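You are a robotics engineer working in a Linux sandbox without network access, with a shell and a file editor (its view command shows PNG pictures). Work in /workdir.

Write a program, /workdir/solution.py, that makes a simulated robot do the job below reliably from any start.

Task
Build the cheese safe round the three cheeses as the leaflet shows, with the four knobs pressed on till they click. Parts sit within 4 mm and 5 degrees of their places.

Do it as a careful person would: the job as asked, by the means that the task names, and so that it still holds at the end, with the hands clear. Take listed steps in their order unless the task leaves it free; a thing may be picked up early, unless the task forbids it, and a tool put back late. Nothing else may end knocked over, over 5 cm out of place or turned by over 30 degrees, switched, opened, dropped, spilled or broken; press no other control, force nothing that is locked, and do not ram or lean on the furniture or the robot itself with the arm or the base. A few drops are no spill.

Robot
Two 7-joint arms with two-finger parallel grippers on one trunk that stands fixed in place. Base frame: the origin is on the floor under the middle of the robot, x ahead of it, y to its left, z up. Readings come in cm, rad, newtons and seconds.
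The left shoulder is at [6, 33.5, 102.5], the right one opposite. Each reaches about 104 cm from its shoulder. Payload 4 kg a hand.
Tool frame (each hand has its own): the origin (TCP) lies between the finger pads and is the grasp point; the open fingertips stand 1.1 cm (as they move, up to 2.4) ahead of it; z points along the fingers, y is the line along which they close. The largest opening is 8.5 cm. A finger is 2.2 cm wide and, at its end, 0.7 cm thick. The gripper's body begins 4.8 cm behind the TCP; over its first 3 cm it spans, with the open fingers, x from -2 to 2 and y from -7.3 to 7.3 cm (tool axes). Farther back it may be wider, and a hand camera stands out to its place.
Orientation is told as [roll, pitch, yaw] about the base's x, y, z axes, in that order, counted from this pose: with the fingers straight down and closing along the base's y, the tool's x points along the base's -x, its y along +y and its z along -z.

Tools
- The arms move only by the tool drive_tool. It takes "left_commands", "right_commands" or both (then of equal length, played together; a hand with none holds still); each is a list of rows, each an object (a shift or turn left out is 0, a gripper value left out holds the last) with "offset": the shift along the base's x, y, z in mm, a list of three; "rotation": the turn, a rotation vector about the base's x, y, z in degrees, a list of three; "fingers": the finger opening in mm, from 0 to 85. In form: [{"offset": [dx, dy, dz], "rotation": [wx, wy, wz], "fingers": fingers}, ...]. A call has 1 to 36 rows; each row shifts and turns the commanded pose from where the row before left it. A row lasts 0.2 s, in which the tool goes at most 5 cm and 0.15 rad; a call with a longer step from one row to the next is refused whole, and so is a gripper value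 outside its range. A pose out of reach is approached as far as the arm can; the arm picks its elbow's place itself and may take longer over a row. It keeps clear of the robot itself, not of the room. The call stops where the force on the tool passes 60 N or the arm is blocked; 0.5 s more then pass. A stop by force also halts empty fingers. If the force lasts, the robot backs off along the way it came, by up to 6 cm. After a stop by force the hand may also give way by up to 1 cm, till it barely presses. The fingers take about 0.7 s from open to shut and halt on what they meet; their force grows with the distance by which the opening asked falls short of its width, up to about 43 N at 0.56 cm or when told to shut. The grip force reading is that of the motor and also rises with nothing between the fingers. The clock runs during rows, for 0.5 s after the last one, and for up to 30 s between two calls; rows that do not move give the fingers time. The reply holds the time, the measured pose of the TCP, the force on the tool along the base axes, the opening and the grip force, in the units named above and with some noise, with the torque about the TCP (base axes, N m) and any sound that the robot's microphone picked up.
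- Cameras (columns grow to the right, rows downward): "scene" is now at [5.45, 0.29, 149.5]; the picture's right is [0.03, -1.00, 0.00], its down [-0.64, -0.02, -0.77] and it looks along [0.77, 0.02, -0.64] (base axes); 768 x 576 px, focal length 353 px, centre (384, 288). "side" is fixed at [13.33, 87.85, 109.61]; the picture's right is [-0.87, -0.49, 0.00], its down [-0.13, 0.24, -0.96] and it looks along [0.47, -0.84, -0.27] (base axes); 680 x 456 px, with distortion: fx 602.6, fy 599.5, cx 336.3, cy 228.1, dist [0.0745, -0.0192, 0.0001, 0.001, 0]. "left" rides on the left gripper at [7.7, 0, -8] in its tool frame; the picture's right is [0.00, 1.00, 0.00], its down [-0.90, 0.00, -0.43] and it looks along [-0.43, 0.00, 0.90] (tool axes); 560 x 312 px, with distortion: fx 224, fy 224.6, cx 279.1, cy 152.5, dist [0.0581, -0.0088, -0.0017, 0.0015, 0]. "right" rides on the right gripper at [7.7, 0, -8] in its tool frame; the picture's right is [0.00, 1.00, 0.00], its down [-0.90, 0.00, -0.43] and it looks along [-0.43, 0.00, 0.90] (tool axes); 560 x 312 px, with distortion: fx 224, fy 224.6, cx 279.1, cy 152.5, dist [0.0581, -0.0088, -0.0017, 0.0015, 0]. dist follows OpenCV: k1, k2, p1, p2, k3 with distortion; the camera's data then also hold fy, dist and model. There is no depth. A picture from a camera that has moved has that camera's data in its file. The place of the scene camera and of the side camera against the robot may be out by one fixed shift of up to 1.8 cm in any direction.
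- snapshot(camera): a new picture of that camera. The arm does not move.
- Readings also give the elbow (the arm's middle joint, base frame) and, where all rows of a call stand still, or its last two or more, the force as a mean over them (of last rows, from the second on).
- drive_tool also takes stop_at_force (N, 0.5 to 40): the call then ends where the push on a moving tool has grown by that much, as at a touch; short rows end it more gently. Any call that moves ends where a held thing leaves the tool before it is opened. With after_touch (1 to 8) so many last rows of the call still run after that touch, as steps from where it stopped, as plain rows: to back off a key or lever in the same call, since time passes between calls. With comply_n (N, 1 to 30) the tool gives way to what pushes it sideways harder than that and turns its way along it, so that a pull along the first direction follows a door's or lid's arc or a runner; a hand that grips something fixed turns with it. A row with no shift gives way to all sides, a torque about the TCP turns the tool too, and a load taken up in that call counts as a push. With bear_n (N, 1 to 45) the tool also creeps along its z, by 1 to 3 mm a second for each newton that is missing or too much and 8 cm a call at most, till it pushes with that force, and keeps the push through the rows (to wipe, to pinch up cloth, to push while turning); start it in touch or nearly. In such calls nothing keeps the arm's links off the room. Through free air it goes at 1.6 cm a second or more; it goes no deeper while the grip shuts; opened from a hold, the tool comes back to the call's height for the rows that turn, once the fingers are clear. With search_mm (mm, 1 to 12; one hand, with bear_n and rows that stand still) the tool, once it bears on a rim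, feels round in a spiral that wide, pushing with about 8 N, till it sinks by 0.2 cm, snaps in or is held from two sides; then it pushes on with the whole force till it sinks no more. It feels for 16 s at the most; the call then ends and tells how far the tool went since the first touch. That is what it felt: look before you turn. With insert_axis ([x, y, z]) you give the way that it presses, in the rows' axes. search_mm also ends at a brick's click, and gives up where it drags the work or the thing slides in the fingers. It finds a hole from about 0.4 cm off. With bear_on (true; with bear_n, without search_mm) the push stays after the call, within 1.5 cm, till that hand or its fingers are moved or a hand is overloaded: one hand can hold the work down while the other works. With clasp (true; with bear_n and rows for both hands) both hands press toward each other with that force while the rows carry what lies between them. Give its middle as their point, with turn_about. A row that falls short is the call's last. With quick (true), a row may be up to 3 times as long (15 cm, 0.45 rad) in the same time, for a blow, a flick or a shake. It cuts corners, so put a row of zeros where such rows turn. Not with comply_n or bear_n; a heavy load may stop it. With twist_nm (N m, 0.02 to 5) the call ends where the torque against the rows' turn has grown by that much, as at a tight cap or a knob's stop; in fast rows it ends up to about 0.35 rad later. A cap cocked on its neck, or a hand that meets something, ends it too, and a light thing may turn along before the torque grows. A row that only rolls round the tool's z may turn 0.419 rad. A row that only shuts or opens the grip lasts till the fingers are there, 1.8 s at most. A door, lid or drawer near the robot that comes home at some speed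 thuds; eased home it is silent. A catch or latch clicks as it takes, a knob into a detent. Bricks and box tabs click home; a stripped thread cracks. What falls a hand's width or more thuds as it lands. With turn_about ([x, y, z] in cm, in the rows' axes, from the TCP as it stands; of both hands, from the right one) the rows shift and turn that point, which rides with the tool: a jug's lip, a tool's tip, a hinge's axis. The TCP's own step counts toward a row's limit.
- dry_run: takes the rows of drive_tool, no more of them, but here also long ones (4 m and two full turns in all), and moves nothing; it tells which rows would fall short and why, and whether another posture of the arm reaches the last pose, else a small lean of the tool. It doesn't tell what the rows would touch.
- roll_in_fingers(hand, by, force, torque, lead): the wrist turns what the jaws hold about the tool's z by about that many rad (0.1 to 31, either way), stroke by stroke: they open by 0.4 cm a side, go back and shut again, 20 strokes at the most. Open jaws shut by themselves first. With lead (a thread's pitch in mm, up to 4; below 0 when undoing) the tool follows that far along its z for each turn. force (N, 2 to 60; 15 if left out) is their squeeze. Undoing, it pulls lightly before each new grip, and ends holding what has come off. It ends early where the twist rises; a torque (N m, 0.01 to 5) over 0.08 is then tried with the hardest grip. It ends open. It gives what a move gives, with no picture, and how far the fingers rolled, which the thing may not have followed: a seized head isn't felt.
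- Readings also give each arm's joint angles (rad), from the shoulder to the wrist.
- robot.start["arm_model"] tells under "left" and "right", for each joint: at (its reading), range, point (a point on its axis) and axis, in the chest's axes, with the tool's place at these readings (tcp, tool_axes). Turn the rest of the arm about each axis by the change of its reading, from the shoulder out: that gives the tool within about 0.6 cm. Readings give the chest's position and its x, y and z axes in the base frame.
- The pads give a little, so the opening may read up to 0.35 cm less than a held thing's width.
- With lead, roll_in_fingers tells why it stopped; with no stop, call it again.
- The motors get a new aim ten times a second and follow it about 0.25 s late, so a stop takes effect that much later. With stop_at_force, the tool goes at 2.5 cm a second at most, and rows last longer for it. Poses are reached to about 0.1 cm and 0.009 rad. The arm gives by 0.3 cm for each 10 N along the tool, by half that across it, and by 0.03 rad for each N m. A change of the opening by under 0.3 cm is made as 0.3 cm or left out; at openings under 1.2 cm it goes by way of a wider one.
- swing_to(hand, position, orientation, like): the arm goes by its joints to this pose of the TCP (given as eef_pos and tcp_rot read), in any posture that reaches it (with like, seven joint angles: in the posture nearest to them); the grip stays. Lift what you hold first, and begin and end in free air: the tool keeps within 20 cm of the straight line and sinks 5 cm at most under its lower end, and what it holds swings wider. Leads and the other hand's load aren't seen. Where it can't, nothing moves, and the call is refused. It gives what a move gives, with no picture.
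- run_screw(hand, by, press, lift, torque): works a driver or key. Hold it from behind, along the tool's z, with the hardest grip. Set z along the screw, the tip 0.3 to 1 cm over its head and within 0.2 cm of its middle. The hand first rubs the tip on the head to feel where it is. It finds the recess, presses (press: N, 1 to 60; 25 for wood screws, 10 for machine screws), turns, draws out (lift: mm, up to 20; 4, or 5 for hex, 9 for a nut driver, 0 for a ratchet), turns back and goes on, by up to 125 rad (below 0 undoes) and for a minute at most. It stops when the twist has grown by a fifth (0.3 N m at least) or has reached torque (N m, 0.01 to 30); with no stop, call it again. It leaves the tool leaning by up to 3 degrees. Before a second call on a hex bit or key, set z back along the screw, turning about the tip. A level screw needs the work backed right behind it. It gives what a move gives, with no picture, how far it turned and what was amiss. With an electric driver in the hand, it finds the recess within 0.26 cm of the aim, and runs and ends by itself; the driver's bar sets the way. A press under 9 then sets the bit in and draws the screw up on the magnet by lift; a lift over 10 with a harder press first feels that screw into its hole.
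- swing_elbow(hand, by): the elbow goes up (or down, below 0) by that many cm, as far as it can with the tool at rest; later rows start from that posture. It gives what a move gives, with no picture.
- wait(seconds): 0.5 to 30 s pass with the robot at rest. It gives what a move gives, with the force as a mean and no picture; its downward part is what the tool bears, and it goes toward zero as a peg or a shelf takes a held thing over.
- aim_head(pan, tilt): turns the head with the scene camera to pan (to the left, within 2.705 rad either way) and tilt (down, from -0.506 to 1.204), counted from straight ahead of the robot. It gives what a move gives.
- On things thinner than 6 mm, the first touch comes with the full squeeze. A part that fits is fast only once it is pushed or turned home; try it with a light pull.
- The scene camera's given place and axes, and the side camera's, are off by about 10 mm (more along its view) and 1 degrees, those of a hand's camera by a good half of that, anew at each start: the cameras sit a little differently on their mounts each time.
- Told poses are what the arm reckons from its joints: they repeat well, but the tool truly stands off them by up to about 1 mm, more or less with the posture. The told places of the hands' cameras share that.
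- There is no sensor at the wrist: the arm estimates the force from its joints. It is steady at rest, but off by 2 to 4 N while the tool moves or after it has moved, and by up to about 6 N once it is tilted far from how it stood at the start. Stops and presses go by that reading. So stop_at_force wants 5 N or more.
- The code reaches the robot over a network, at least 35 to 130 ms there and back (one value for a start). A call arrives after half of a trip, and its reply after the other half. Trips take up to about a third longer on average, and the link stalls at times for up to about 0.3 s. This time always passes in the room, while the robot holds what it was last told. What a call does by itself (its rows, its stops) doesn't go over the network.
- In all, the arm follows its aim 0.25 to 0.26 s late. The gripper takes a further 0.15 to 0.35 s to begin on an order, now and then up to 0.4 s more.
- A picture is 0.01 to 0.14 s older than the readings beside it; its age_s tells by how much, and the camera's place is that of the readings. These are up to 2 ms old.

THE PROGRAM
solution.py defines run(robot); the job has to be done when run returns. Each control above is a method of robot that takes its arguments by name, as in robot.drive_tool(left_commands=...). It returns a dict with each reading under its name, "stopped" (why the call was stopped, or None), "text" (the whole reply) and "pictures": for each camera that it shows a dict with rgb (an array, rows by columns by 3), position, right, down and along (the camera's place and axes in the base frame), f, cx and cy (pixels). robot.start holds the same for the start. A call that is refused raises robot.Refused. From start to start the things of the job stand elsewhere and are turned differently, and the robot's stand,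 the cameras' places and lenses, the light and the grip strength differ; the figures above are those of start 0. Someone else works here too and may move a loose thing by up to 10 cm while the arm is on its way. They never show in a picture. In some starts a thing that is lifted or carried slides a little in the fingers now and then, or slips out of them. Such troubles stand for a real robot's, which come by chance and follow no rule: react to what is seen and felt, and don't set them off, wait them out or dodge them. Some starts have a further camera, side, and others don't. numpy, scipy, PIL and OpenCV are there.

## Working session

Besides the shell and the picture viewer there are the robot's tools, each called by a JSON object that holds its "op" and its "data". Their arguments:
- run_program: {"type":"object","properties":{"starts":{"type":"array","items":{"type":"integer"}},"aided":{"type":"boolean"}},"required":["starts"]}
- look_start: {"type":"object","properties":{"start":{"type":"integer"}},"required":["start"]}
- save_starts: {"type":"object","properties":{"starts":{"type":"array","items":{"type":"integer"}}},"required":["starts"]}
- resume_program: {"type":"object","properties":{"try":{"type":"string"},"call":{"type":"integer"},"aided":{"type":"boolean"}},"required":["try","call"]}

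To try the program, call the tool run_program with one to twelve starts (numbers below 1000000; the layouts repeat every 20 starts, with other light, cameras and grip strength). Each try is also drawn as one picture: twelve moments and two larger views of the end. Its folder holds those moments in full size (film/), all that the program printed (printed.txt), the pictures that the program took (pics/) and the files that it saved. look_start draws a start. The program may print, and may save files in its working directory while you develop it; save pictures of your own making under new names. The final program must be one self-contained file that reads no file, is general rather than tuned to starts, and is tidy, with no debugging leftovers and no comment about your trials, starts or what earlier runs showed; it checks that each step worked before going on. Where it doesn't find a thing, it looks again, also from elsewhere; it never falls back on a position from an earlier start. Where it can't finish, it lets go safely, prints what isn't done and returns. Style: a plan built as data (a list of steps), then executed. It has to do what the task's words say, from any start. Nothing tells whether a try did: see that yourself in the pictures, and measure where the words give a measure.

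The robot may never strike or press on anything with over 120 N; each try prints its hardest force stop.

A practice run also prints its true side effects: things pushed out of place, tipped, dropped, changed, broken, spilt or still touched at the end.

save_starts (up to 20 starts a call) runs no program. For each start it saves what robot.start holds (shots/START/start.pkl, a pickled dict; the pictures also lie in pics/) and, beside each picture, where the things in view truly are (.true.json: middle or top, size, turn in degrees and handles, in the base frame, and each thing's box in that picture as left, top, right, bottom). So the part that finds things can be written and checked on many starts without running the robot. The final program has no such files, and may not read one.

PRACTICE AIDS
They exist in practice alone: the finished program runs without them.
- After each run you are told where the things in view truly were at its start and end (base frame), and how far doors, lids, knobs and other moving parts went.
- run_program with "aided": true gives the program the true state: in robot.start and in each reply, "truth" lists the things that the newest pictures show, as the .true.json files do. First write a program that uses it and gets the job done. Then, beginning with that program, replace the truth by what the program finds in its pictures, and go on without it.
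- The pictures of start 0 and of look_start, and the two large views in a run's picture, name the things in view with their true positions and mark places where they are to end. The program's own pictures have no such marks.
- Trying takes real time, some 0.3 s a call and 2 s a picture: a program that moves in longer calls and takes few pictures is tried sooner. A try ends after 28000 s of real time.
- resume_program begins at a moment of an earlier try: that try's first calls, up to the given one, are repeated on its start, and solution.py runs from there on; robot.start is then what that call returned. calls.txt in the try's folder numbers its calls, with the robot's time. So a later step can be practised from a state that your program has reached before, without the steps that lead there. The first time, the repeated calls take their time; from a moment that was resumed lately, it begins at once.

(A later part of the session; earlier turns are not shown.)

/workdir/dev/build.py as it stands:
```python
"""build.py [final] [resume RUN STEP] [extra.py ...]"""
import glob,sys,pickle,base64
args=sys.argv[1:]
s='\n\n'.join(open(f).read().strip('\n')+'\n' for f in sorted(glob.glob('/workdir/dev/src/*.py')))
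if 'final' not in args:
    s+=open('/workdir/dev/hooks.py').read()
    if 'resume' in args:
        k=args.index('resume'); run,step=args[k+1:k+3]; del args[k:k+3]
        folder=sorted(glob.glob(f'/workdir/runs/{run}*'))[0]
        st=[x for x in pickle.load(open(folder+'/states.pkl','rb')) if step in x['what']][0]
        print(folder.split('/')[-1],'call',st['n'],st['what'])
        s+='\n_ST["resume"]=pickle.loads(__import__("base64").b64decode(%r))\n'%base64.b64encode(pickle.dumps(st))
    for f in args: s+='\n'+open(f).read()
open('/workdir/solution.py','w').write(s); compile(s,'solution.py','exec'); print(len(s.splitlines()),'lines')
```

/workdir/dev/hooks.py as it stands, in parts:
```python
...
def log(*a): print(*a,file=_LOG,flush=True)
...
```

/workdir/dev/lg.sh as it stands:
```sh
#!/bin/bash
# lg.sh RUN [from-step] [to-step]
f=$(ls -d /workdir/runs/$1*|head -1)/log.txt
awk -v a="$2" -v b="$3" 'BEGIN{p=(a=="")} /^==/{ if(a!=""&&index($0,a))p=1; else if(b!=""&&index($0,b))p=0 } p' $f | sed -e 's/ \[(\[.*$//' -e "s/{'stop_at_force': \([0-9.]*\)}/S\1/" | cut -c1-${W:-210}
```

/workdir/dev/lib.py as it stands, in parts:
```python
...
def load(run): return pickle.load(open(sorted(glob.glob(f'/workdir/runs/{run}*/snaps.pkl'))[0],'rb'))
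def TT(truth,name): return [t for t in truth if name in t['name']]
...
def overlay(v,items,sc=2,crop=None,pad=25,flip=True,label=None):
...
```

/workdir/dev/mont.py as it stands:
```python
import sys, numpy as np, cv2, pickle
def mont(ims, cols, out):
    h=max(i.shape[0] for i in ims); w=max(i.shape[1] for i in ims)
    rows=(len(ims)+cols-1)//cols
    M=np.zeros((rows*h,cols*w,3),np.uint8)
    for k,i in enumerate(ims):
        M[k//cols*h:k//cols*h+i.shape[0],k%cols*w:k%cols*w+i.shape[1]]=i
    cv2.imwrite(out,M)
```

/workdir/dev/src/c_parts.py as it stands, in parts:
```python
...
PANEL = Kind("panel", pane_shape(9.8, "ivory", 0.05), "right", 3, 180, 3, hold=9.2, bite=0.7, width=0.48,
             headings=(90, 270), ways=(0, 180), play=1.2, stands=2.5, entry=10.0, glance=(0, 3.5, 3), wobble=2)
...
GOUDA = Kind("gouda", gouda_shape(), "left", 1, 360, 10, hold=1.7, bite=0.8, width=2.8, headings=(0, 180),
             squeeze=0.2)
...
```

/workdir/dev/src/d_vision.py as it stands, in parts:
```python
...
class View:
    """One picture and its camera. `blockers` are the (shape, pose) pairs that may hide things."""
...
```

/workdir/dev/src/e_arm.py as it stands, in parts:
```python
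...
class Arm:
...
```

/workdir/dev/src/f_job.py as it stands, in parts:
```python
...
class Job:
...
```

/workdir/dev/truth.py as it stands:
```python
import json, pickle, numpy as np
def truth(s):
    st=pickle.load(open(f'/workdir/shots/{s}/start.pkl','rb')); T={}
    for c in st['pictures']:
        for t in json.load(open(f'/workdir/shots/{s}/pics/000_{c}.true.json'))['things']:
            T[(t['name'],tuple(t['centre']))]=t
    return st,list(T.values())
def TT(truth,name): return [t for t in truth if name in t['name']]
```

```bash
cd /workdir; W=260 dev/lg.sh 024_start5 "camembert" | tail -150 | cut -c1-220 | grep -v "safe\|held" | tail -90; ls runs/024_start5; head -5 runs/024_start5/calls.txt
```

```text
    #353 t469 r S12 [46.39, -30.23, 85.37] F [-1.2, -1.5, 0.8] w 1.68 0.1  
    settle 0 [ 0.03 -0.03  0.08] J [-0.4  0.6 -0.7  1.9  0.6  0.8 -2. ]
    #354 t470 r 0.0 [46.39, -30.24, 85.38] F [-1.3, -1.7, 1.1] w 0.48 40.5  
    settle 2 [ 0.01 -0.03  0.02] J [-0.1  0.7 -1.1  1.4  0.7  1.4 -1.1]
    #365 t484 r S7 [47.83, -8.25, 96.88] F [-0.8, -0.7, 0.0] w 0.48 40.5  
    #366 t491 r S8 [47.88, -8.23, 87.58] F [-0.8, -1.4, 5.5] w 0.48 40.3  
    #367 t493 r 12.8 [47.85, -8.22, 87.58] F [-1.5, -0.9, 0.1] w 1.28 0.0  
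  p54 inspect [-0.04 0.00 0.13 | -0.0 -0.1 -0.0] 0.74
== put in the roof  (call 372, 283 s real)
  choose (49.56 29.65 74.39 y-10.0 t0.0) pick h80 lean 0 pitch 0 -> h86 cost 0.0
  p55 recognise roof ['(49.57 29.61 74.36 y-10.0 t0.0)0.95'] | 0.95 0.72 0.71 0.69 0.49
    #379 t508 l 47.800000000000004 [49.56, 29.64, 85.52] F [0.2, 0.9, 0.7] w 4.84 0.2  
    settle 0 [-0.01  0.01 -0.05] J [ 0.   0.6 -0.   1.9  0.   0.7 -1.5]
    #381 t511 l S12 [49.54, 29.64, 78.6] F [-0.2, 0.6, -0.8] w 4.84 0.2  
    settle 0 [-0.03  0.03 -0.03] J [ 0.1  0.7 -0.   1.9  0.   0.6 -1.5]
    #382 t512 l 0.0 [49.54, 29.64, 78.65] F [0.3, -0.2, 1.9] w 3.0 42.9  
    settle 3 [ 0.03 -0.03  0.01] J [ 0.6  0.6 -0.1  1.3  0.1  1.2 -2.2]
    #394 t528 l S7 [48.5, -1.03, 92.63] F [0.4, 0.4, -1.9] w 3.0 43.0  
    #395 t532 l S8 [48.5, -1.05, 90.79] F [0.1, 1.0, -0.3] w 3.0 43.1  
    #396 t533 l 37.800000000000004 [48.48, -1.08, 90.71] F [1.0, 1.0, 0.3] w 3.84 0.1  
  p57 inspect [-0.00 -0.00 -0.04 | 0.1 -0.0 -0.1] 0.92
== put in the door  (call 401, 301 s real)
  choose (58.48 -28.08 74.39 y10.1 t1.5) pick h-80 lean 0 pitch 0 -> h-94 cost 0.0
  p58 recognise door ['(58.23 -28.16 74.48 y10.2 t2.9)0.73'] | 0.73 0.57 0.41
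    #406 t548 r 22.800000000000004 [58.86, -28.04, 94.71] F [-0.9, -1.1, -1.3] w 2.32 0.1  
    settle 2 [ 0.01  0.05 -0.06] J [-0.3  0.8 -0.8  1.4  0.6  1.2 -1.9]
    #410 t552 r S12 [58.9, -27.95, 88.75] F [-1.2, -1.6, 1.7] w 2.32 0.1  
    settle 0 [0.04 0.04 0.04] J [-0.3  0.8 -0.8  1.4  0.6  1.2 -1.9]
    #411 t554 r 0.0 [58.87, -27.99, 88.76] F [-2.9, -1.8, 1.3] w 0.52 40.1  
    settle 2 [0.02 0.04 0.05] J [ 0.2  0.5 -0.8  1.4  0.4  1.4 -2.7]
    #422 t568 r S7 [41.28, -0.38, 101.33] F [-2.5, -0.4, -0.6] w 0.48 40.4  
    #423 t576 r S8 [41.27, -0.29, 90.97] F [-1.1, -1.5, 0.7] w 0.48 40.7 stopped in row 36 (right hand): the force on the tool changed by as much as was asked; the commanded pose now lies on the row's line, as far along 
    #424 t577 r 12.8 [41.27, -0.3, 90.97] F [-0.9, -1.0, 0.3] w 1.28 0.1  
  p60 inspect [0.13 0.05 0.21 | 0.1 -0.3 0.3] 0.77
== put in the back left knob  (call 429, 331 s real)
  choose (32.86 -24.66 74.37 y-0.0 t0.0) pick h135 lean 5 pitch 0 -> h131 cost 1.0
  p61 recognise knob ['(33.18 -24.69 74.32 y-0.0 t0.0)0.69'] | 0.69 0.31
    #434 t593 r 38.4 [32.95, -24.72, 83.33] F [-0.9, -2.2, -0.7] w 3.8 0.1  
    settle 0 [-0.04 -0.05 -0.06] J [-0.6  1.5 -1.8  2.3  1.3  1.6  0.6]
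    #436 t596 r S12 [33.37, -24.71, 77.18] F [-0.7, -1.1, 0.3] w 3.8 0.0  
    settle 1 [-0.   -0.07 -0.03] J [-0.6  1.5 -1.7  2.3  1.4  1.6  0.6]
    #438 t598 r 0.0 [33.26, -24.85, 77.09] F [-0.9, -1.2, 0.1] w 2.08 43.2  
    settle 4 [-0.05 -0.03  0.01] J [ 0.3  1.3 -1.6  0.8  1.3  1.8  1.2]
    #451 t614 r S7 [56.82, 6.08, 91.22] F [-1.4, -1.6, -0.8] w 2.08 43.1  
    #452 t615 r S8 [56.9, 6.13, 90.65] F [-1.0, -1.8, 2.4] w 2.08 42.3  
    #453 t616 r 28.4 [56.91, 6.13, 90.54] F [-1.3, -1.5, 0.3] w 2.84 0.0  
  p63 inspect [-0.05 0.06 -0.01 | 0.3 0.0 0.0] 0.76
== click the back left knob home  (call 458, 350 s real)
    #460 t627 r 0.0 [56.88, 6.3, 95.23] F [-0.5, -1.5, 1.0] w 0.0 34.3  
    settle 0 [-0.03 -0.05 -0.03] J [ 0.3  1.2 -1.4  0.8  1.1  1.7 -1.2]
    #464 t631 r  [56.86, 6.23, 92.38] F [-1.4, -1.6, 6.6] w 0.0 32.8  
    #465 t632 r  [56.82, 6.21, 92.37] F [-0.5, -1.1, 10.1] w 0.0 33.2  
    #466 t633 r  [56.81, 6.19, 92.34] F [-0.7, -0.6, 13.7] w 0.0 33.4  
    #467 t634 r  [56.89, 6.19, 92.24] F [-0.6, -1.4, 16.6] w 0.0 32.9  {'heard': 'snap'}
    #468 t635 r  [56.81, 6.2, 92.26] F [0.5, -1.2, 7.1] w 0.0 32.6  
== put in the back right knob  (call 471, 361 s real)
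  choose (33.81 -29.73 74.40 y-0.0 t0.0) pick h135 lean 5 pitch 0 -> h131 cost 1.0
  p64 recognise knob ['(34.06 -29.82 74.34 y-0.0 t0.0)0.69'] | 0.69 0.45
    #476 t646 r 38.4 [33.93, -29.82, 83.37] F [-2.7, -1.2, -0.4] w 3.88 0.1  
    settle 0 [ 0.01  0.02 -0.06] J [-0.8  1.5 -1.8  2.3  1.3  1.6  0.8]
    #478 t649 r S12 [34.17, -30.03, 77.13] F [-0.5, -1.0, 0.0] w 3.88 0.0  
    settle 2 [0.02 0.05 0.03] J [-0.8  1.6 -1.7  2.3  1.4  1.6  0.8]
    #481 t652 r 0.0 [34.18, -29.87, 77.17] F [-1.4, -1.1, -1.0] w 2.08 42.6  
    settle 2 [0.04 0.01 0.02] J [-0.1  1.2 -1.7  1.2  1.2  1.7  1.1]
    #492 t666 r S7 [55.68, -9.42, 91.29] F [-2.1, -1.3, -0.6] w 2.08 43.0  
    #493 t667 r S8 [55.7, -9.42, 90.71] F [-2.1, -1.1, 3.1] w 2.08 43.3  
    #494 t668 r 28.4 [55.72, -9.41, 90.48] F [-1.4, -0.7, -0.9] w 2.84 0.1  
  p66 inspect [-0.02 -0.02 -0.10 | -0.1 0.2 -0.0] 0.79
== click the back right knob home  (call 499, 379 s real)
    #501 t679 r 0.0 [55.75, -9.4, 95.24] F [-1.7, -0.6, -0.6] w 0.0 34.7  
    settle 0 [-0.03 -0.03 -0.03] J [-0.1  1.  -1.3  1.3  0.9  1.5 -1.1]
    #505 t683 r  [55.7, -9.33, 92.33] F [-1.4, -3.1, 9.2] w 0.0 32.7  
    #506 t684 r  [55.7, -9.32, 92.33] F [-1.4, -3.6, 11.9] w 0.0 32.9  
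    #507 t685 r  [55.72, -9.36, 92.23] F [-1.7, -3.8, 15.4] w 0.0 33.1  {'heard': 'snap'}
== put in the front left knob  (call 510, 389 s real)
  choose (35.53 -40.03 74.34 y-0.0 t0.0) pick h90 lean 5 pitch 0 -> h86 cost 1.0
    #511 t692 r  [35.72, -39.77, 93.92] F [-0.1, -1.4, 0.3] w 0.0 34.1  {'the right upper arm leant on something, up to 52 N': '', 'hardest press of base, trunk or arm so far': '52 N'}
    #512 t694 r  [35.69, -38.97, 92.78] F [-1.3, -3.0, -0.7] w 0.0 34.1 stopped in row 2 (right hand): the arm was blocked (upper arm on something outside); the commanded pose is now the measured one {'the right upper ar
  TROUBLE Trouble('the right arm fell 9.6 cm short (stopped in row 2 (right hand): the arm was blocked (upper arm on something outside); the commanded pose is now the measured one)')
    #513 t694 l 85.0 [37.95, 42.05, 108.03] F [0.6, -0.1, 0.8] w 8.48 0.0  {'hardest press of base, trunk or arm so far': '109 N', 'stops so far': 1}
    #514 t695 r  [35.7, -38.97, 94.51] F [-1.2, -1.3, -0.7] w 0.0 34.3  {'hardest press of base, trunk or arm so far': '109 N', 'stops so far': 1}
    #515 t697 r 85.0 [35.7, -38.97, 94.52] F [-1.8, -1.5, -0.4] w 8.52 0.1  {'hardest press of base, trunk or arm so far': '109 N', 'stops so far': 1}
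== put in the front left knob  (call 515, 392 s real)
  choose (35.53 -40.03 74.34 y-0.0 t0.0) pick h90 lean 5 pitch 0 -> h86 cost 1.0
    #516 t699 r  [35.84, -38.46, 89.53] F [-0.7, -1.5, -1.9] w 8.52 0.1 stopped in row 3 (right hand): the arm was blocked; the commanded pose is now the measured one {'the right upper arm leant on something, up to 91 N'
  TROUBLE Trouble('the right arm fell 6.5 cm short (stopped in row 3 (right hand): the arm was blocked; the commanded pose is now the measured one)')
    #517 t700 l 85.0 [37.94, 42.06, 108.01] F [-0.5, -1.0, -0.2] w 8.48 0.0  {'hardest press of base, trunk or arm so far': '109 N', 'stops so far': 2}
    #518 t701 r  [35.76, -38.45, 94.48] F [-0.9, -0.6, -1.6] w 8.52 0.0  {'hardest press of base, trunk or arm so far': '109 N', 'stops so far': 2}
    #519 t702 r 85.0 [35.76, -38.46, 94.45] F [-0.7, -0.8, -1.7] w 8.52 0.0  {'hardest press of base, trunk or arm so far': '109 N', 'stops so far': 2}
calls 519 real 394
calls.txt
film
film.png
log.txt
pics
printed.txt
snaps.pkl
solution.py
states.pkl
1 1.3 s drive_tool
2 2.1 s drive_tool
3 9.1 s swing_to
4 10.1 s drive_tool
5 10.9 s drive_tool
```

```bash
cd /workdir; cat > dev/t10.py <<'E'
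import sys; sys.path.insert(0,'/workdir/dev')
from lib import *
ims=[]
for run,ks in (('024_start3',(43,46)),('024_start0',(49,52)),('024_start10',(43,46))):
    S=load(run)
    for k in ks:
        p=S[k]; t=TT(p['truth'],'gouda')[0]; print(run,k,{a:b for a,b in t.items() if a!='box'})
        v=View(p,p['mount']); T=[x for n,x in p['loose'] if n=='gouda'][0]
        ims.append(overlay(v,[(GOUDA.shape,T)],sc=4,crop=(110,90),label=run[4:]+' %d'%k))
mont(ims,4,'/workdir/view/a.png')
E
python3 dev/t10.py; cat runs/024_start3/printed.txt | tail -20
```

```text
024_start3 43 {'name': 'waxed gouda block', 'centre': [38.7, 20.9, 75.7], 'size': [4.6, 2.8, 2.6], 'yaw': -7.0, 'tilt': 0, 'foot_top_z': [74.4, 77.0]}
024_start3 46 {'name': 'waxed gouda block', 'centre': [38.7, 21.0, 75.7], 'size': [4.6, 2.8, 2.6], 'yaw': -7.0, 'tilt': 0, 'foot_top_z': [74.4, 77.0]}
024_start0 49 {'name': 'waxed gouda block', 'centre': [54.2, 33.8, 75.7], 'size': [4.6, 2.8, 2.6], 'yaw': -12.0, 'tilt': 0, 'foot_top_z': [74.4, 77.0]}
024_start0 52 {'name': 'waxed gouda block', 'centre': [54.2, 33.7, 75.7], 'size': [4.6, 2.8, 2.6], 'yaw': -12.0, 'tilt': 0, 'foot_top_z': [74.4, 77.0]}
024_start10 43 {'name': 'waxed gouda block', 'centre': [39.0, 30.6, 75.7], 'size': [4.6, 2.8, 2.6], 'yaw': 0.0, 'tilt': 0, 'foot_top_z': [74.4, 77.0]}
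024_start10 46 {'name': 'waxed gouda block', 'centre': [39.0, 30.5, 75.7], 'size': [4.6, 2.8, 2.6], 'yaw': 0.0, 'tilt': 0, 'foot_top_z': [74.4, 77.0]}
Stopped: the fingers missed the gouda. Not done: put in the gouda block; put in the left panel; put in the back panel; put in the right panel; put in the roof; put in the door; put in the back left knob; click the back left knob home; put in the back right knob; click the back right knob home; put in the front left knob; click the front left knob home; put in the front right knob; click the front right knob home; take the hands clear
```

View /workdir/view/a.png

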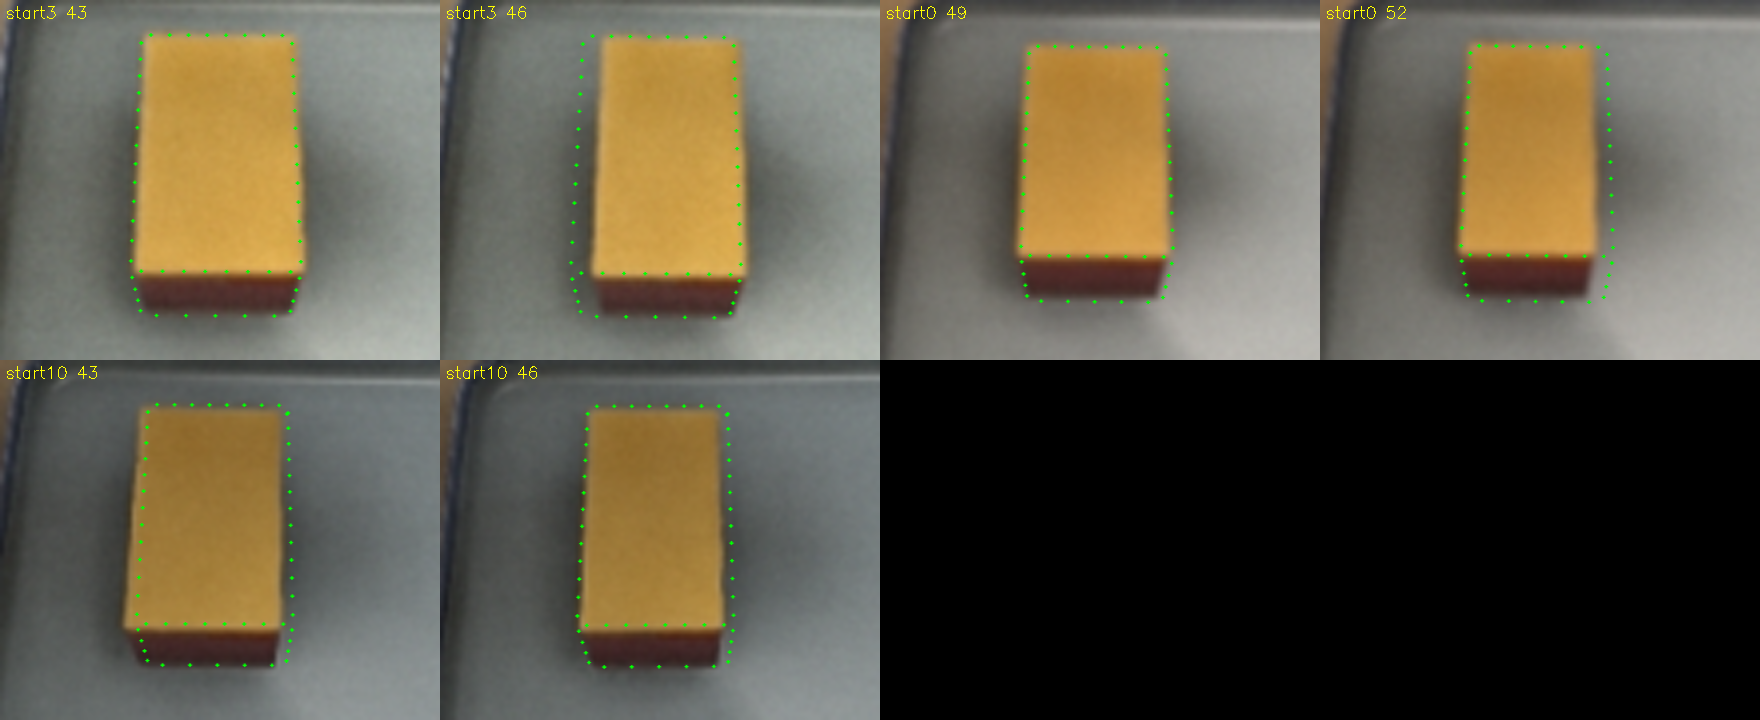

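```bash
cd /workdir; for r in 015 016 017 018; do echo "--- $r"; W=250 dev/lg.sh $r "camembert" "left panel" | grep "#\|==\|TROU" | sed -e 's/the commanded pose.*//' | head -48; done; echo; W=250 dev/lg.sh 024_start5 camembert "left panel" | grep "#\|==\|TROU\|inspect\|held"| sed -e 's/the commanded pose.*//'
```

```text
--- 015
== camembert  (call 203, 149 s real)
    #219 t332 l 72.0 [40.98, 40.93, 83.34] F [0.7, 0.0, 0.5] w 7.23 0.0  
    #221 t335 l S12 [40.89, 41.01, 77.26] F [-0.7, 0.3, -1.3] w 7.23 0.0  
    #224 t339 l 0.0 [41.02, 41.01, 77.33] F [-1.0, 0.2, 3.0] w 4.71 23.7  
    #225 t340 l 72.0 [41.01, 41.0, 77.22] F [-0.7, 0.4, 0.0] w 7.2 0.0  
  TROUBLE Trouble('the fingers missed the camembert')
--- 016
--- 017
--- 018
== camembert  (call 210, 174 s real)
    #215 t324 l 71.3 [40.94, 43.83, 83.31] F [-0.6, -0.4, -0.1] w 7.11 0.2  
    #217 t327 l S12 [40.93, 43.93, 77.2] F [0.1, 0.8, -0.1] w 7.11 0.1  
    #218 t328 l 50.60000000000001 [40.93, 43.94, 77.23] F [0.2, 0.7, 0.4] w 5.19 2.9  
    #229 t341 l S8 [50.79, 7.88, 79.46] F [-1.6, 0.4, -0.3] w 5.19 3.6  
    #230 t342 l 61.3 [50.79, 7.88, 79.46] F [-1.4, 0.5, -0.3] w 6.15 0.0  
== blue cheese wedge  (call 235, 189 s real)
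    #240 t356 l 69.8 [41.13, 36.06, 84.02] F [-0.4, 0.5, -0.7] w 7.05 0.1  
    #242 t358 l S12 [41.12, 36.23, 77.21] F [-1.2, 0.6, -1.2] w 7.05 0.1  
    #245 t362 l 48.8 [41.1, 36.18, 77.22] F [-1.7, 0.7, -2.7] w 5.16 9.9  
    #256 t374 l S8 [51.67, 1.73, 79.47] F [0.0, -0.1, -0.8] w 5.16 9.6  
    #257 t375 l 59.8 [51.65, 1.74, 79.44] F [-0.2, 0.1, -0.4] w 6.0 0.1  
== gouda block  (call 262, 206 s real)
    #267 t387 l 46.0 [41.13, 29.18, 83.76] F [-1.2, 0.0, -0.8] w 4.59 0.2  
    #269 t390 l S12 [41.03, 29.26, 77.43] F [-0.5, 0.8, 0.6] w 4.59 0.1  
    #272 t393 l 25.5 [41.12, 29.27, 77.53] F [-1.4, 1.6, -0.2] w 2.67 5.3  
    #282 t405 l S8 [45.41, 4.38, 79.85] F [-0.8, 1.0, 0.2] w 2.67 6.0  
    #283 t406 l 36.0 [45.42, 4.38, 79.85] F [-0.9, 0.9, 0.5] w 3.63 0.0  

== put in the camembert  (call 204, 165 s real)
    #209 t290 l 71.3 [35.42, 39.67, 83.4] F [0.1, 0.3, -1.1] w 7.12 0.0  
    #212 t293 l S12 [35.32, 39.6, 77.24] F [0.1, 1.2, 0.4] w 7.12 0.1  
    #213 t295 l 50.60000000000001 [35.37, 39.61, 77.26] F [1.1, 0.3, -0.1] w 5.12 2.7  
  p35 held [0.01 0.08 -0.09 | -0.0 0.0 -0.0] 0.81 0.77 0.58 0.35
  p36 held [-0.03 0.02 -0.02 | 0.0 0.1 -0.0] 0.83 0.79 0.56 0.33
    #226 t309 l S8 [51.12, 1.47, 79.46] F [1.1, 1.1, 2.0] w 5.12 3.1  
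    #227 t310 l 61.3 [51.13, 1.39, 79.45] F [0.9, -0.2, 0.2] w 6.12 0.1  
  p37 inspect [0.10 -0.11 -0.15 | -0.1 0.1 0.0] 0.97
== put in the blue cheese wedge  (call 232, 181 s real)
    #237 t322 l 70.19999999999999 [34.16, 31.91, 84.21] F [0.0, 0.9, 0.2] w 7.0 0.0  
    #239 t324 l S12 [33.97, 32.07, 77.53] F [-1.1, 1.2, -0.5] w 7.0 0.0  
    #241 t326 l 50.5 [34.04, 31.99, 77.41] F [-0.3, 1.4, -0.5] w 5.16 17.0  
    #243 t328 l  [34.01, 31.97, 77.74] F [-0.5, 1.0, -1.6] w 5.2 3.3 stopped in row 1 (left hand): the held thing left the tool; 
  TROUBLE Trouble('the left arm fell 0.7 cm short (stopped in row 1 (left hand): the held thing left the tool; 
== put in the blue cheese wedge  (call 244, 187 s real)
  p39 held [0.01 0.04 -0.07 | 0.6 -0.0 0.0] 0.77 0.72 0.30 0.33
  p40 held [0.02 -0.00 0.01 | 0.2 -0.1 0.0] 0.82 0.79 0.42 0.33
    #254 t340 l S8 [50.69, -4.53, 79.57] F [0.4, 0.1, 0.0] w 5.2 3.7  
    #255 t341 l 60.199999999999996 [50.68, -4.52, 79.57] F [0.4, 0.2, 0.0] w 6.04 0.1  
  p41 inspect [0.07 -0.03 0.01 | 0.1 -0.3 0.0] 0.84
== put in the gouda block  (call 260, 197 s real)
    #265 t353 l 46.0 [32.82, 25.06, 83.75] F [1.1, 0.6, -0.6] w 4.64 0.1  
    #267 t356 l S12 [32.82, 24.98, 77.59] F [0.6, 0.5, 0.0] w 4.64 0.1  
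    #268 t357 l 25.999999999999996 [32.8, 24.98, 77.59] F [-0.2, 0.4, 0.6] w 2.72 3.1  
  p43 held [0.37 0.05 -0.17 | -0.0 -1.6 0.2] 0.92 0.49 0.32 0.35
  p44 held [-0.01 -0.00 -0.04 | -0.0 -0.1 0.2] 0.88 0.85 0.50 0.33
    #282 t372 l S8 [45.1, -0.52, 79.9] F [0.1, -0.1, -0.9] w 2.72 3.0  
    #283 t373 l 36.0 [45.1, -0.52, 79.92] F [0.1, 0.0, -0.6] w 3.6 0.1  
  p45 inspect [-0.25 -0.03 -0.02 | 0.2 -1.0 0.2] 0.92
```

```bash
cd /workdir; for r in 016 017; do echo "--- $r"; cat runs/$r*/log.txt | sed -e 's/the commanded pose.*//' | cut -c1-170 | head -60; done; cat dev/e15.py; python3 - <<'E'
import sys; sys.path.insert(0,'/workdir/dev')
from truth import *
from collections import Counter
c=Counter()
for s in range(20):
    st,T=truth(s)
    for t in T:
        if any(k in t['name'] for k in('gouda','wedge','camem')): c[(t['name'],tuple(t['size']))]+=1
print(c)
E
```

```text
--- 016
57 5.73 0.0 5.73 0.1 [-0.5, 0.7, 0.1] 
54 5.43 0.1 5.43 0.1 [-0.5, 0.8, 0.1] 
51 4.95 19.4 5.19 2.6 [-0.2, 0.9, 0.1] 
48 5.07 6.9 5.07 7.7 [0.0, 1.2, -0.3] 
57 5.73 0.2 5.73 0.1 [0.1, 1.0, -0.3] 
53 5.31 0.1 5.31 0.0 [0.0, 1.1, -0.3] 
57 5.73 0.1 5.73 0.1 [0.0, 1.1, -0.3] 
52 5.28 1.4 5.28 0.4 [-0.2, 1.2, 0.1] 
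57 5.76 0.1 5.76 0.1 [0.0, 1.2, -0.2] 
53.5 5.37 0.1 5.37 0.1 [0.0, 1.1, -0.2] 
57 5.76 0.1 5.76 0.1 [0.0, 1.2, -0.1] 
clock: 369.5
left_eef_pos: [40.97, 41.0, 77.26]
left_tcp_rot: [-0.002, -0.002, -1.571]
left_force: [0.0, 1.3, -0.1]
left_mean force: [0.02, 1.24, -0.19]
left_moment: [-0.23, 0.18, 0.12]
left_width: 7.23
left_grip_force: 0.1
left_joint angles: [-0.195, 0.6, 0.047, 2.145, -0.072, 0.401, -1.271]
left_elbow: [29.2, 38.21, 137.22]
right_eef_pos: [38.06, -42.08, 107.97]
right_tcp_rot: [-0.002, 0.002, -3.14]
right_force: [-2.0, -0.1, 0.9]
right_mean force: [-1.77, -0.15, 0.73]
right_moment: [0.09, -0.31, -0.09]
right_width: 8.52
right_grip_force: 0.1
right_joint angles: [0.049, 0.049, 0.353, 1.703, -0.019, 1.393, 0.309]
right_elbow: [8.3, -33.5, 144.51]
left joints allow a turn about the tool's z of: [5.585, -2.967]
chest position: [-0.0, 0.0, 102.46]
chest axes: [[1.0, 0.0, 0.0], [0.0, 1.0, 0.0], [0.0, 0.0, 1.0]]
head pan, tilt: [0.002, 0.951]
[{'name': 'cheese safe floor', 'centre': [48.7, 4.8, 75.3], 'size': [19.0, 19.0, 2.6], 'yaw': -82.0, 'tilt': 0, 'foot_top_z': [74.0, 76.6]}, {'name': 'grooved post', 'cen
--- 017
69 1.30 6.93 0.0 | 6.93 0.1 | 6.93 0.1
66 1.30 6.63 0.1 | 6.63 0.1 | 6.63 0.0
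62.5 1.30 6.24 0.1 | 6.24 0.0 | 6.24 0.1
59.5 1.30 5.91 0.0 | 5.91 0.0 | 5.91 0.1
57 1.30 5.64 0.1 | 5.64 0.1 | 5.64 0.0
72 1.10 7.23 0.0 | 7.23 0.1 | 7.23 0.0
51.5 1.20 5.25 2.0 | 5.25 2.0 | 5.25 2.1
57 1.20 5.73 0.1 | 5.73 0.0 | 5.73 0.1
51.5 2.00 5.25 2.8 | 5.25 1.6 | 5.25 1.8
55 1.30 5.52 0.2 | 5.52 0.1 | 5.52 0.1
51.5 1.30 5.01 0.8 | 5.25 2.2 | 5.25 2.4
60 0.90 6.0 0.0 | 6.0 0.0 | 6.0 0.1
51 1.00 5.19 2.4 | 5.25 2.8 | 5.25 2.5
57 1.00 5.67 0.1 | 5.67 0.1 | 5.67 0.1
51 1.20 5.19 2.3 | 5.19 1.9 | 5.19 2.3
54.5 1.30 5.49 0.1 | 5.49 0.1 | 5.49 0.2
51 1.30 5.19 2.8 | 5.19 2.4 | 5.19 2.6
57 1.20 5.67 0.0 | 5.67 0.0 | 5.67 0.0
50.5 1.40 5.16 3.9 | 5.16 3.5 | 5.16 3.6
57 1.00 5.73 0.0 | 5.73 0.1 | 5.73 0.0
54 1.30 5.43 0.2 | 5.43 0.0 | 5.43 0.0
51 1.30 5.16 3.9 | 5.16 3.9 | 5.16 3.8
57 0.90 5.73 0.0 | 5.73 0.0 | 5.73 0.1
def run(robot):
    def show(t,r): log(t,r['clock'],r['right_eef_pos'],r['right_force'],r['right_width'],r['right_grip_force'],r['stopped'],{k:v for k,v in r.items() if not k.startswith(('left','right','chest','head','clock','text','truth','stopped','pictures'))},[l for l in r['text'].split('\n') if not l.startswith(('left','right','chest','head','clock'))])
    def tr(): 
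        t=robot.snapshot(camera='right')['truth']; log([(x['name'],x['centre'],x['foot_top_z']) for x in t if ('knob' in x['name'] and x['centre'][2]>80) or 'roof' in x['name']])
    d=lambda rows,**k: robot.drive_tool(right_commands=rows,**k)
    show('open',d([{'fingers':30}])); show('up',d([{'offset':[0,0,15]}]*2)); show('shut',d([{'fingers':0}])); tr()
    show('touch',d([{'offset':[0,0,-1.5]}]*20,stop_at_force=6))
    for k in range(16):
        r=d([{'offset':[0,0,-1.5]}]); show(k,r)
        if k%4==3: tr()
        if r['right_force'][2]>38: break
    tr()
    show('up',d([{'offset':[0,0,10]}]*4))
    tr()
Counter({('small camembert', (5.4, 5.4, 2.6)): 20, ('blue cheese wedge', (5.2, 3.6, 3.2)): 20, ('waxed gouda block', (4.6, 2.8, 2.6)): 20})
```

```bash
cd /workdir
cat > dev/x.py <<'E'
def _take(self,width,squeeze):
    for asked in [2.80,2.76,2.76,2.72,2.72,2.72,2.72,2.70,2.70,2.70,2.70,2.68,2.68,2.68,2.68,2.68,2.68,2.66,2.66,2.66,2.66,2.66,2.66,2.64,2.64,2.64,2.64,2.64,2.62,2.62,2.62,2.62,2.70,2.70]:
        t=self.link.readings['clock']
        r=self.link.robot.drive_tool(left_commands=[{'fingers':asked*10}]); a=(r['left_width'],r['left_grip_force'],round(r['clock']-t,1),(r['stopped'] or '')[25:60])
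        r=self.link.robot.wait(seconds=0.5); b=(r['left_width'],r['left_grip_force'])
        r=self.link.robot.wait(seconds=0.5); c=(r['left_width'],r['left_grip_force'])
        r=self.link.readings=self.link.robot.drive_tool(left_commands=[{'fingers':36}])
        log(asked,a,b,c,r['left_width'])
    raise RuntimeError('end')
Arm.take=_take
E
python3 dev/build.py resume 024_start0 gouda dev/x.py
```

```text
024_start0 call 293 put in the gouda block
1443 lines
```

{"op": "resume_program", "data": {"try": "024_start0", "call": 293, "aided": true}}

```text
start 0: the program ran to its end; ended at 622 s after 144 calls; force stops 0; side effects: none; picture: runs/025_start0/film.png
truly, at the start (base frame, cm): cheese safe floor middle [67.4, 3.0, 75.3], turned -104.0 degrees; grooved post middle [58.7, -20.6, 81.4], turned -92.0 degrees; grooved post middle [58.5, -25.8, 81.4], turned -2.0 degrees; grooved post middle [58.3, -31.0, 81.4], turned -92.0 degrees; grooved post middle [58.2, -36.2, 81.4], turned -2.0 degrees; gauze panel middle [64.5, -28.6, 79.3], turned -92.0 degrees; gauze panel middle [68.5, -28.7, 79.3], turned -92.0 degrees; gauze panel middle [72.5, -28.9, 79.3], turned -92.0 degrees; sliding gauze door middle [76.8, -29.0, 81.1], turned -92.0 degrees; small camembert middle [57.3, 48.2, 75.7], turned -12.0 degrees; blue cheese wedge middle [55.6, 40.5, 76.0], turned -12.0 degrees; waxed gouda block middle [54.2, 33.8, 75.7], turned -12.0 degrees; cheese safe roof middle [71.1, 37.8, 76.5], turned -102.0 degrees; brass knob middle [52.5, -20.4, 75.4], turned -92.0 degrees; brass knob middle [52.3, -25.6, 75.4], turned -92.0 degrees; brass knob middle [52.1, -30.8, 75.4], turned -92.0 degrees
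truly, at the end (base frame, cm): cheese safe floor middle [56.6, 5.9, 75.3], turned -104.0 degrees; grooved post middle [61.7, -2.9, 81.9], turned -104.0 degrees; grooved post middle [47.8, 0.7, 81.9], turned 166.0 degrees; grooved post middle [51.4, 14.6, 81.9], turned 76.0 degrees; grooved post middle [65.3, 11.1, 81.9], turned -14.0 degrees; gauze panel middle [64.5, -28.6, 79.3], turned -92.0 degrees; gauze panel middle [68.5, -28.7, 79.3], turned -92.0 degrees; gauze panel middle [72.5, -28.9, 79.3], turned -92.0 degrees; sliding gauze door middle [76.8, -29.0, 81.1], turned -92.0 degrees; small camembert middle [59.7, 7.9, 77.9], turned -26.0 degrees; blue cheese wedge middle [58.0, 2.0, 78.2], turned -14.0 degrees; waxed gouda block middle [54.2, 33.7, 75.7], turned -12.0 degrees; cheese safe roof middle [71.1, 37.8, 76.5], turned -102.0 degrees; brass knob middle [52.5, -20.4, 75.4], turned -92.0 degrees; brass knob middle [52.3, -25.6, 75.4], turned -92.0 degrees; brass knob middle [52.1, -30.8, 75.4], turned -92.0 degrees
EXC RuntimeError('end') put in the gouda block
```

```bash
cd /workdir; cat runs/025_start0/log.txt | cut -c1-150 | head -50
```

```text
== put in the gouda block  (call 293, 201 s real)
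  choose (54.19 33.79 74.39 y168.3 t0.0) pick h-12 lean 0 pitch 0 -> h76 cost 0.2
  p0 recognise gouda ['(54.15 33.75 74.39 y168.0 t0.0)0.87'] | 0.87 0.61 0.27 0.27 0.26
    #298 t454 l 46.0 [54.27, 33.74, 83.74] F [-1.4, -0.8, 0.2] w 4.64 0.0  
    settle 0 [-0.01 -0.02 -0.04] J [-0.1  0.7 -0.1  1.7  0.1  0.7  0.1]
    #300 t457 l {'stop_at_force': 12} [54.08, 33.75, 77.57] F [-0.6, -0.4, 3.3] w 4.64 0.1  
    settle 1 [ 0.06 -0.01  0.06] J [-0.1  0.8 -0.1  1.7  0.1  0.7  0.1]
2.8 (2.84, 0.0, 1.3, '') (2.84, 0.0) (2.84, 0.0) 3.64
2.76 (2.75, 1.1, 1.3, '') (2.75, 1.2) (2.75, 1.6) 3.64
2.76 (2.81, 0.9, 1.2, '') (2.81, 0.6) (2.81, 1.3) 3.56
2.72 (2.75, 2.1, 1.1, '') (2.75, 1.8) (2.75, 1.7) 3.64
2.72 (2.75, 1.0, 1.3, '') (2.75, 1.5) (2.75, 0.6) 3.64
2.72 (2.81, 0.9, 1.2, '') (2.81, 1.0) (2.81, 0.7) 3.6
2.72 (2.75, 2.2, 1.2, '') (2.75, 2.0) (2.75, 1.9) 3.64
2.7 (2.75, 0.7, 1.5, '') (2.75, 1.3) (2.75, 0.5) 3.64
2.7 (2.72, 2.5, 1.2, '') (2.72, 2.9) (2.72, 2.6) 3.64
2.7 (2.75, 0.9, 1.2, '') (2.75, 1.1) (2.75, 1.5) 3.64
2.7 (2.81, 0.6, 1.3, '') (2.81, 1.3) (2.81, 1.2) 3.56
2.68 (2.75, 2.0, 1.1, '') (2.75, 2.0) (2.75, 2.4) 3.64
2.68 (2.75, 1.5, 1.6, '') (2.75, 0.8) (2.75, 1.2) 3.64
2.68 (2.72, 2.4, 1.2, '') (2.72, 3.0) (2.72, 2.1) 3.6
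2.68 (2.75, 1.9, 1.2, '') (2.75, 1.4) (2.75, 1.5) 3.64
2.68 (2.72, 2.4, 1.3, '') (2.72, 2.5) (2.72, 3.1) 3.6
2.68 (2.75, 1.6, 1.2, '') (2.75, 1.7) (2.75, 1.2) 3.64
2.66 (2.72, 2.5, 1.2, '') (2.72, 2.6) (2.72, 2.6) 3.6
2.66 (2.65, 0.1, 2.2, 'nd): the held thing left the tool; ') (2.68, 0.0) (2.68, 0.1) 3.67
2.66 (2.68, 0.0, 1.2, '') (2.68, 0.0) (2.68, 0.0) 3.67
2.66 (2.68, 0.0, 1.3, '') (2.68, 0.0) (2.68, 0.1) 3.67
2.66 (2.68, 0.1, 1.2, '') (2.68, 0.1) (2.68, 0.1) 3.67
2.66 (2.68, 0.0, 1.2, '') (2.68, 0.1) (2.68, 0.0) 3.67
2.64 (2.68, 0.1, 1.2, '') (2.68, 0.0) (2.68, 0.1) 3.67
2.64 (2.68, 0.0, 1.3, '') (2.68, 0.0) (2.68, 0.0) 3.67
2.64 (2.68, 0.1, 1.3, '') (2.68, 0.0) (2.68, 0.1) 3.67
2.64 (2.68, 0.1, 1.2, '') (2.68, 0.1) (2.68, 0.1) 3.67
2.64 (2.68, 0.0, 1.2, '') (2.68, 0.0) (2.68, 0.0) 3.67
2.62 (2.68, 0.1, 1.4, '') (2.68, 0.1) (2.68, 0.0) 3.67
2.62 (2.65, 0.1, 1.3, '') (2.65, 0.0) (2.65, 0.0) 3.67
2.62 (2.65, 0.1, 1.3, '') (2.65, 0.0) (2.65, 0.1) 3.67
2.62 (2.65, 0.0, 1.3, '') (2.65, 0.0) (2.65, 0.1) 3.67
2.7 (2.65, 0.0, 1.0, '') (2.65, 0.1) (2.65, 0.1) 3.67
2.7 (2.65, 0.0, 1.3, '') (2.65, 0.1) (2.65, 0.0) 3.67
Traceback (most recent call last):
  File "solution.py", line 1428, in run
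    try: _run(robot)
         ~~~~^^^^^^^
  File "solution.py", line 1340, in run
    step.action(job, *step.arguments)
    ~~~~~~~~~~~^^^^^^^^^^^^^^^^^^^^^^
  File "solution.py", line 1422, in act
    try: return getattr(Job,st.action.__name__)(job,*a)
```

```bash
cd /workdir
cat > dev/x.py <<'E'
def _take(self,width,squeeze):
    seq={5.33:[5.34,5.31,5.28,5.28,5.25,5.25,5.25,5.22,5.22,5.22,5.22,5.20,5.20,5.20,5.20,5.18,5.18,5.18,5.16,5.16,5.16,5.14,5.14,5.12,5.12,5.10,5.25,5.25,5.22],
         5.22:[5.22,5.19,5.16,5.16,5.16,5.14,5.14,5.14,5.14,5.12,5.12,5.12,5.12,5.10,5.10,5.10,5.08,5.08,5.06,5.06,5.16,5.16,5.12],2.8:[2.72]}[width]
    for k,asked in enumerate(seq):
        t=self.link.readings['clock']
        r=self.link.robot.drive_tool(left_commands=[{'fingers':asked*10}]); a=(r['left_width'],r['left_grip_force'],round(r['clock']-t,1),(r['stopped'] or '')[25:60])
        r=self.link.readings=self.link.robot.wait(seconds=0.5); b=(r['left_width'],r['left_grip_force'])
        log(asked,a,b)
        if k<len(seq)-1: r=self.link.readings=self.link.robot.drive_tool(left_commands=[{'fingers':10*width+8}])
    return True
Arm.take=_take
def _stop(job,*a): raise RuntimeError('end')
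_bi=Job.build_in
def _b(job,kind,seat):
    if kind is PANEL: raise RuntimeError('end')
    return _bi(job,kind,seat)
Job.build_in=_b
E
python3 dev/build.py resume 024_start0 camembert dev/x.py
```

```text
024_start0 call 214 put in the camembert
1450 lines
```

{"op": "resume_program", "data": {"try": "024_start0", "call": 214, "aided": true}}

```text
start 0: the program ran to its end; ended at 622 s after 238 calls; force stops 0; side effects: none; picture: runs/026_start0/film.png
truly, at the start (base frame, cm): cheese safe floor middle [67.4, 3.0, 75.3], turned -104.0 degrees; grooved post middle [58.7, -20.6, 81.4], turned -92.0 degrees; grooved post middle [58.5, -25.8, 81.4], turned -2.0 degrees; grooved post middle [58.3, -31.0, 81.4], turned -92.0 degrees; grooved post middle [58.2, -36.2, 81.4], turned -2.0 degrees; gauze panel middle [64.5, -28.6, 79.3], turned -92.0 degrees; gauze panel middle [68.5, -28.7, 79.3], turned -92.0 degrees; gauze panel middle [72.5, -28.9, 79.3], turned -92.0 degrees; sliding gauze door middle [76.8, -29.0, 81.1], turned -92.0 degrees; small camembert middle [57.3, 48.2, 75.7], turned -12.0 degrees; blue cheese wedge middle [55.6, 40.5, 76.0], turned -12.0 degrees; waxed gouda block middle [54.2, 33.8, 75.7], turned -12.0 degrees; cheese safe roof middle [71.1, 37.8, 76.5], turned -102.0 degrees; brass knob middle [52.5, -20.4, 75.4], turned -92.0 degrees; brass knob middle [52.3, -25.6, 75.4], turned -92.0 degrees; brass knob middle [52.1, -30.8, 75.4], turned -92.0 degrees
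truly, at the end (base frame, cm): cheese safe floor middle [56.6, 5.9, 75.3], turned -104.0 degrees; grooved post middle [61.7, -2.9, 81.9], turned -104.0 degrees; grooved post middle [47.8, 0.7, 81.9], turned 166.0 degrees; grooved post middle [51.4, 14.6, 81.9], turned 76.0 degrees; grooved post middle [65.3, 11.1, 81.9], turned -14.0 degrees; gauze panel middle [64.5, -28.6, 79.3], turned -92.0 degrees; gauze panel middle [68.5, -28.7, 79.3], turned -92.0 degrees; gauze panel middle [72.5, -28.9, 79.3], turned -92.0 degrees; sliding gauze door middle [76.8, -29.0, 81.1], turned -92.0 degrees; small camembert middle [57.2, 48.0, 75.7], turned -11.0 degrees; blue cheese wedge middle [58.0, 2.0, 78.2], turned -14.0 degrees; waxed gouda block middle [53.3, 6.9, 77.9], turned 76.0 degrees; cheese safe roof middle [71.1, 37.8, 76.5], turned -102.0 degrees; brass knob middle [52.5, -20.4, 75.4], turned -92.0 degrees; brass knob middle [52.3, -25.6, 75.4], turned -92.0 degrees; brass knob middle [52.1, -30.8, 75.4], turned -92.0 degrees
EXC RuntimeError('end') put in the left panel
```

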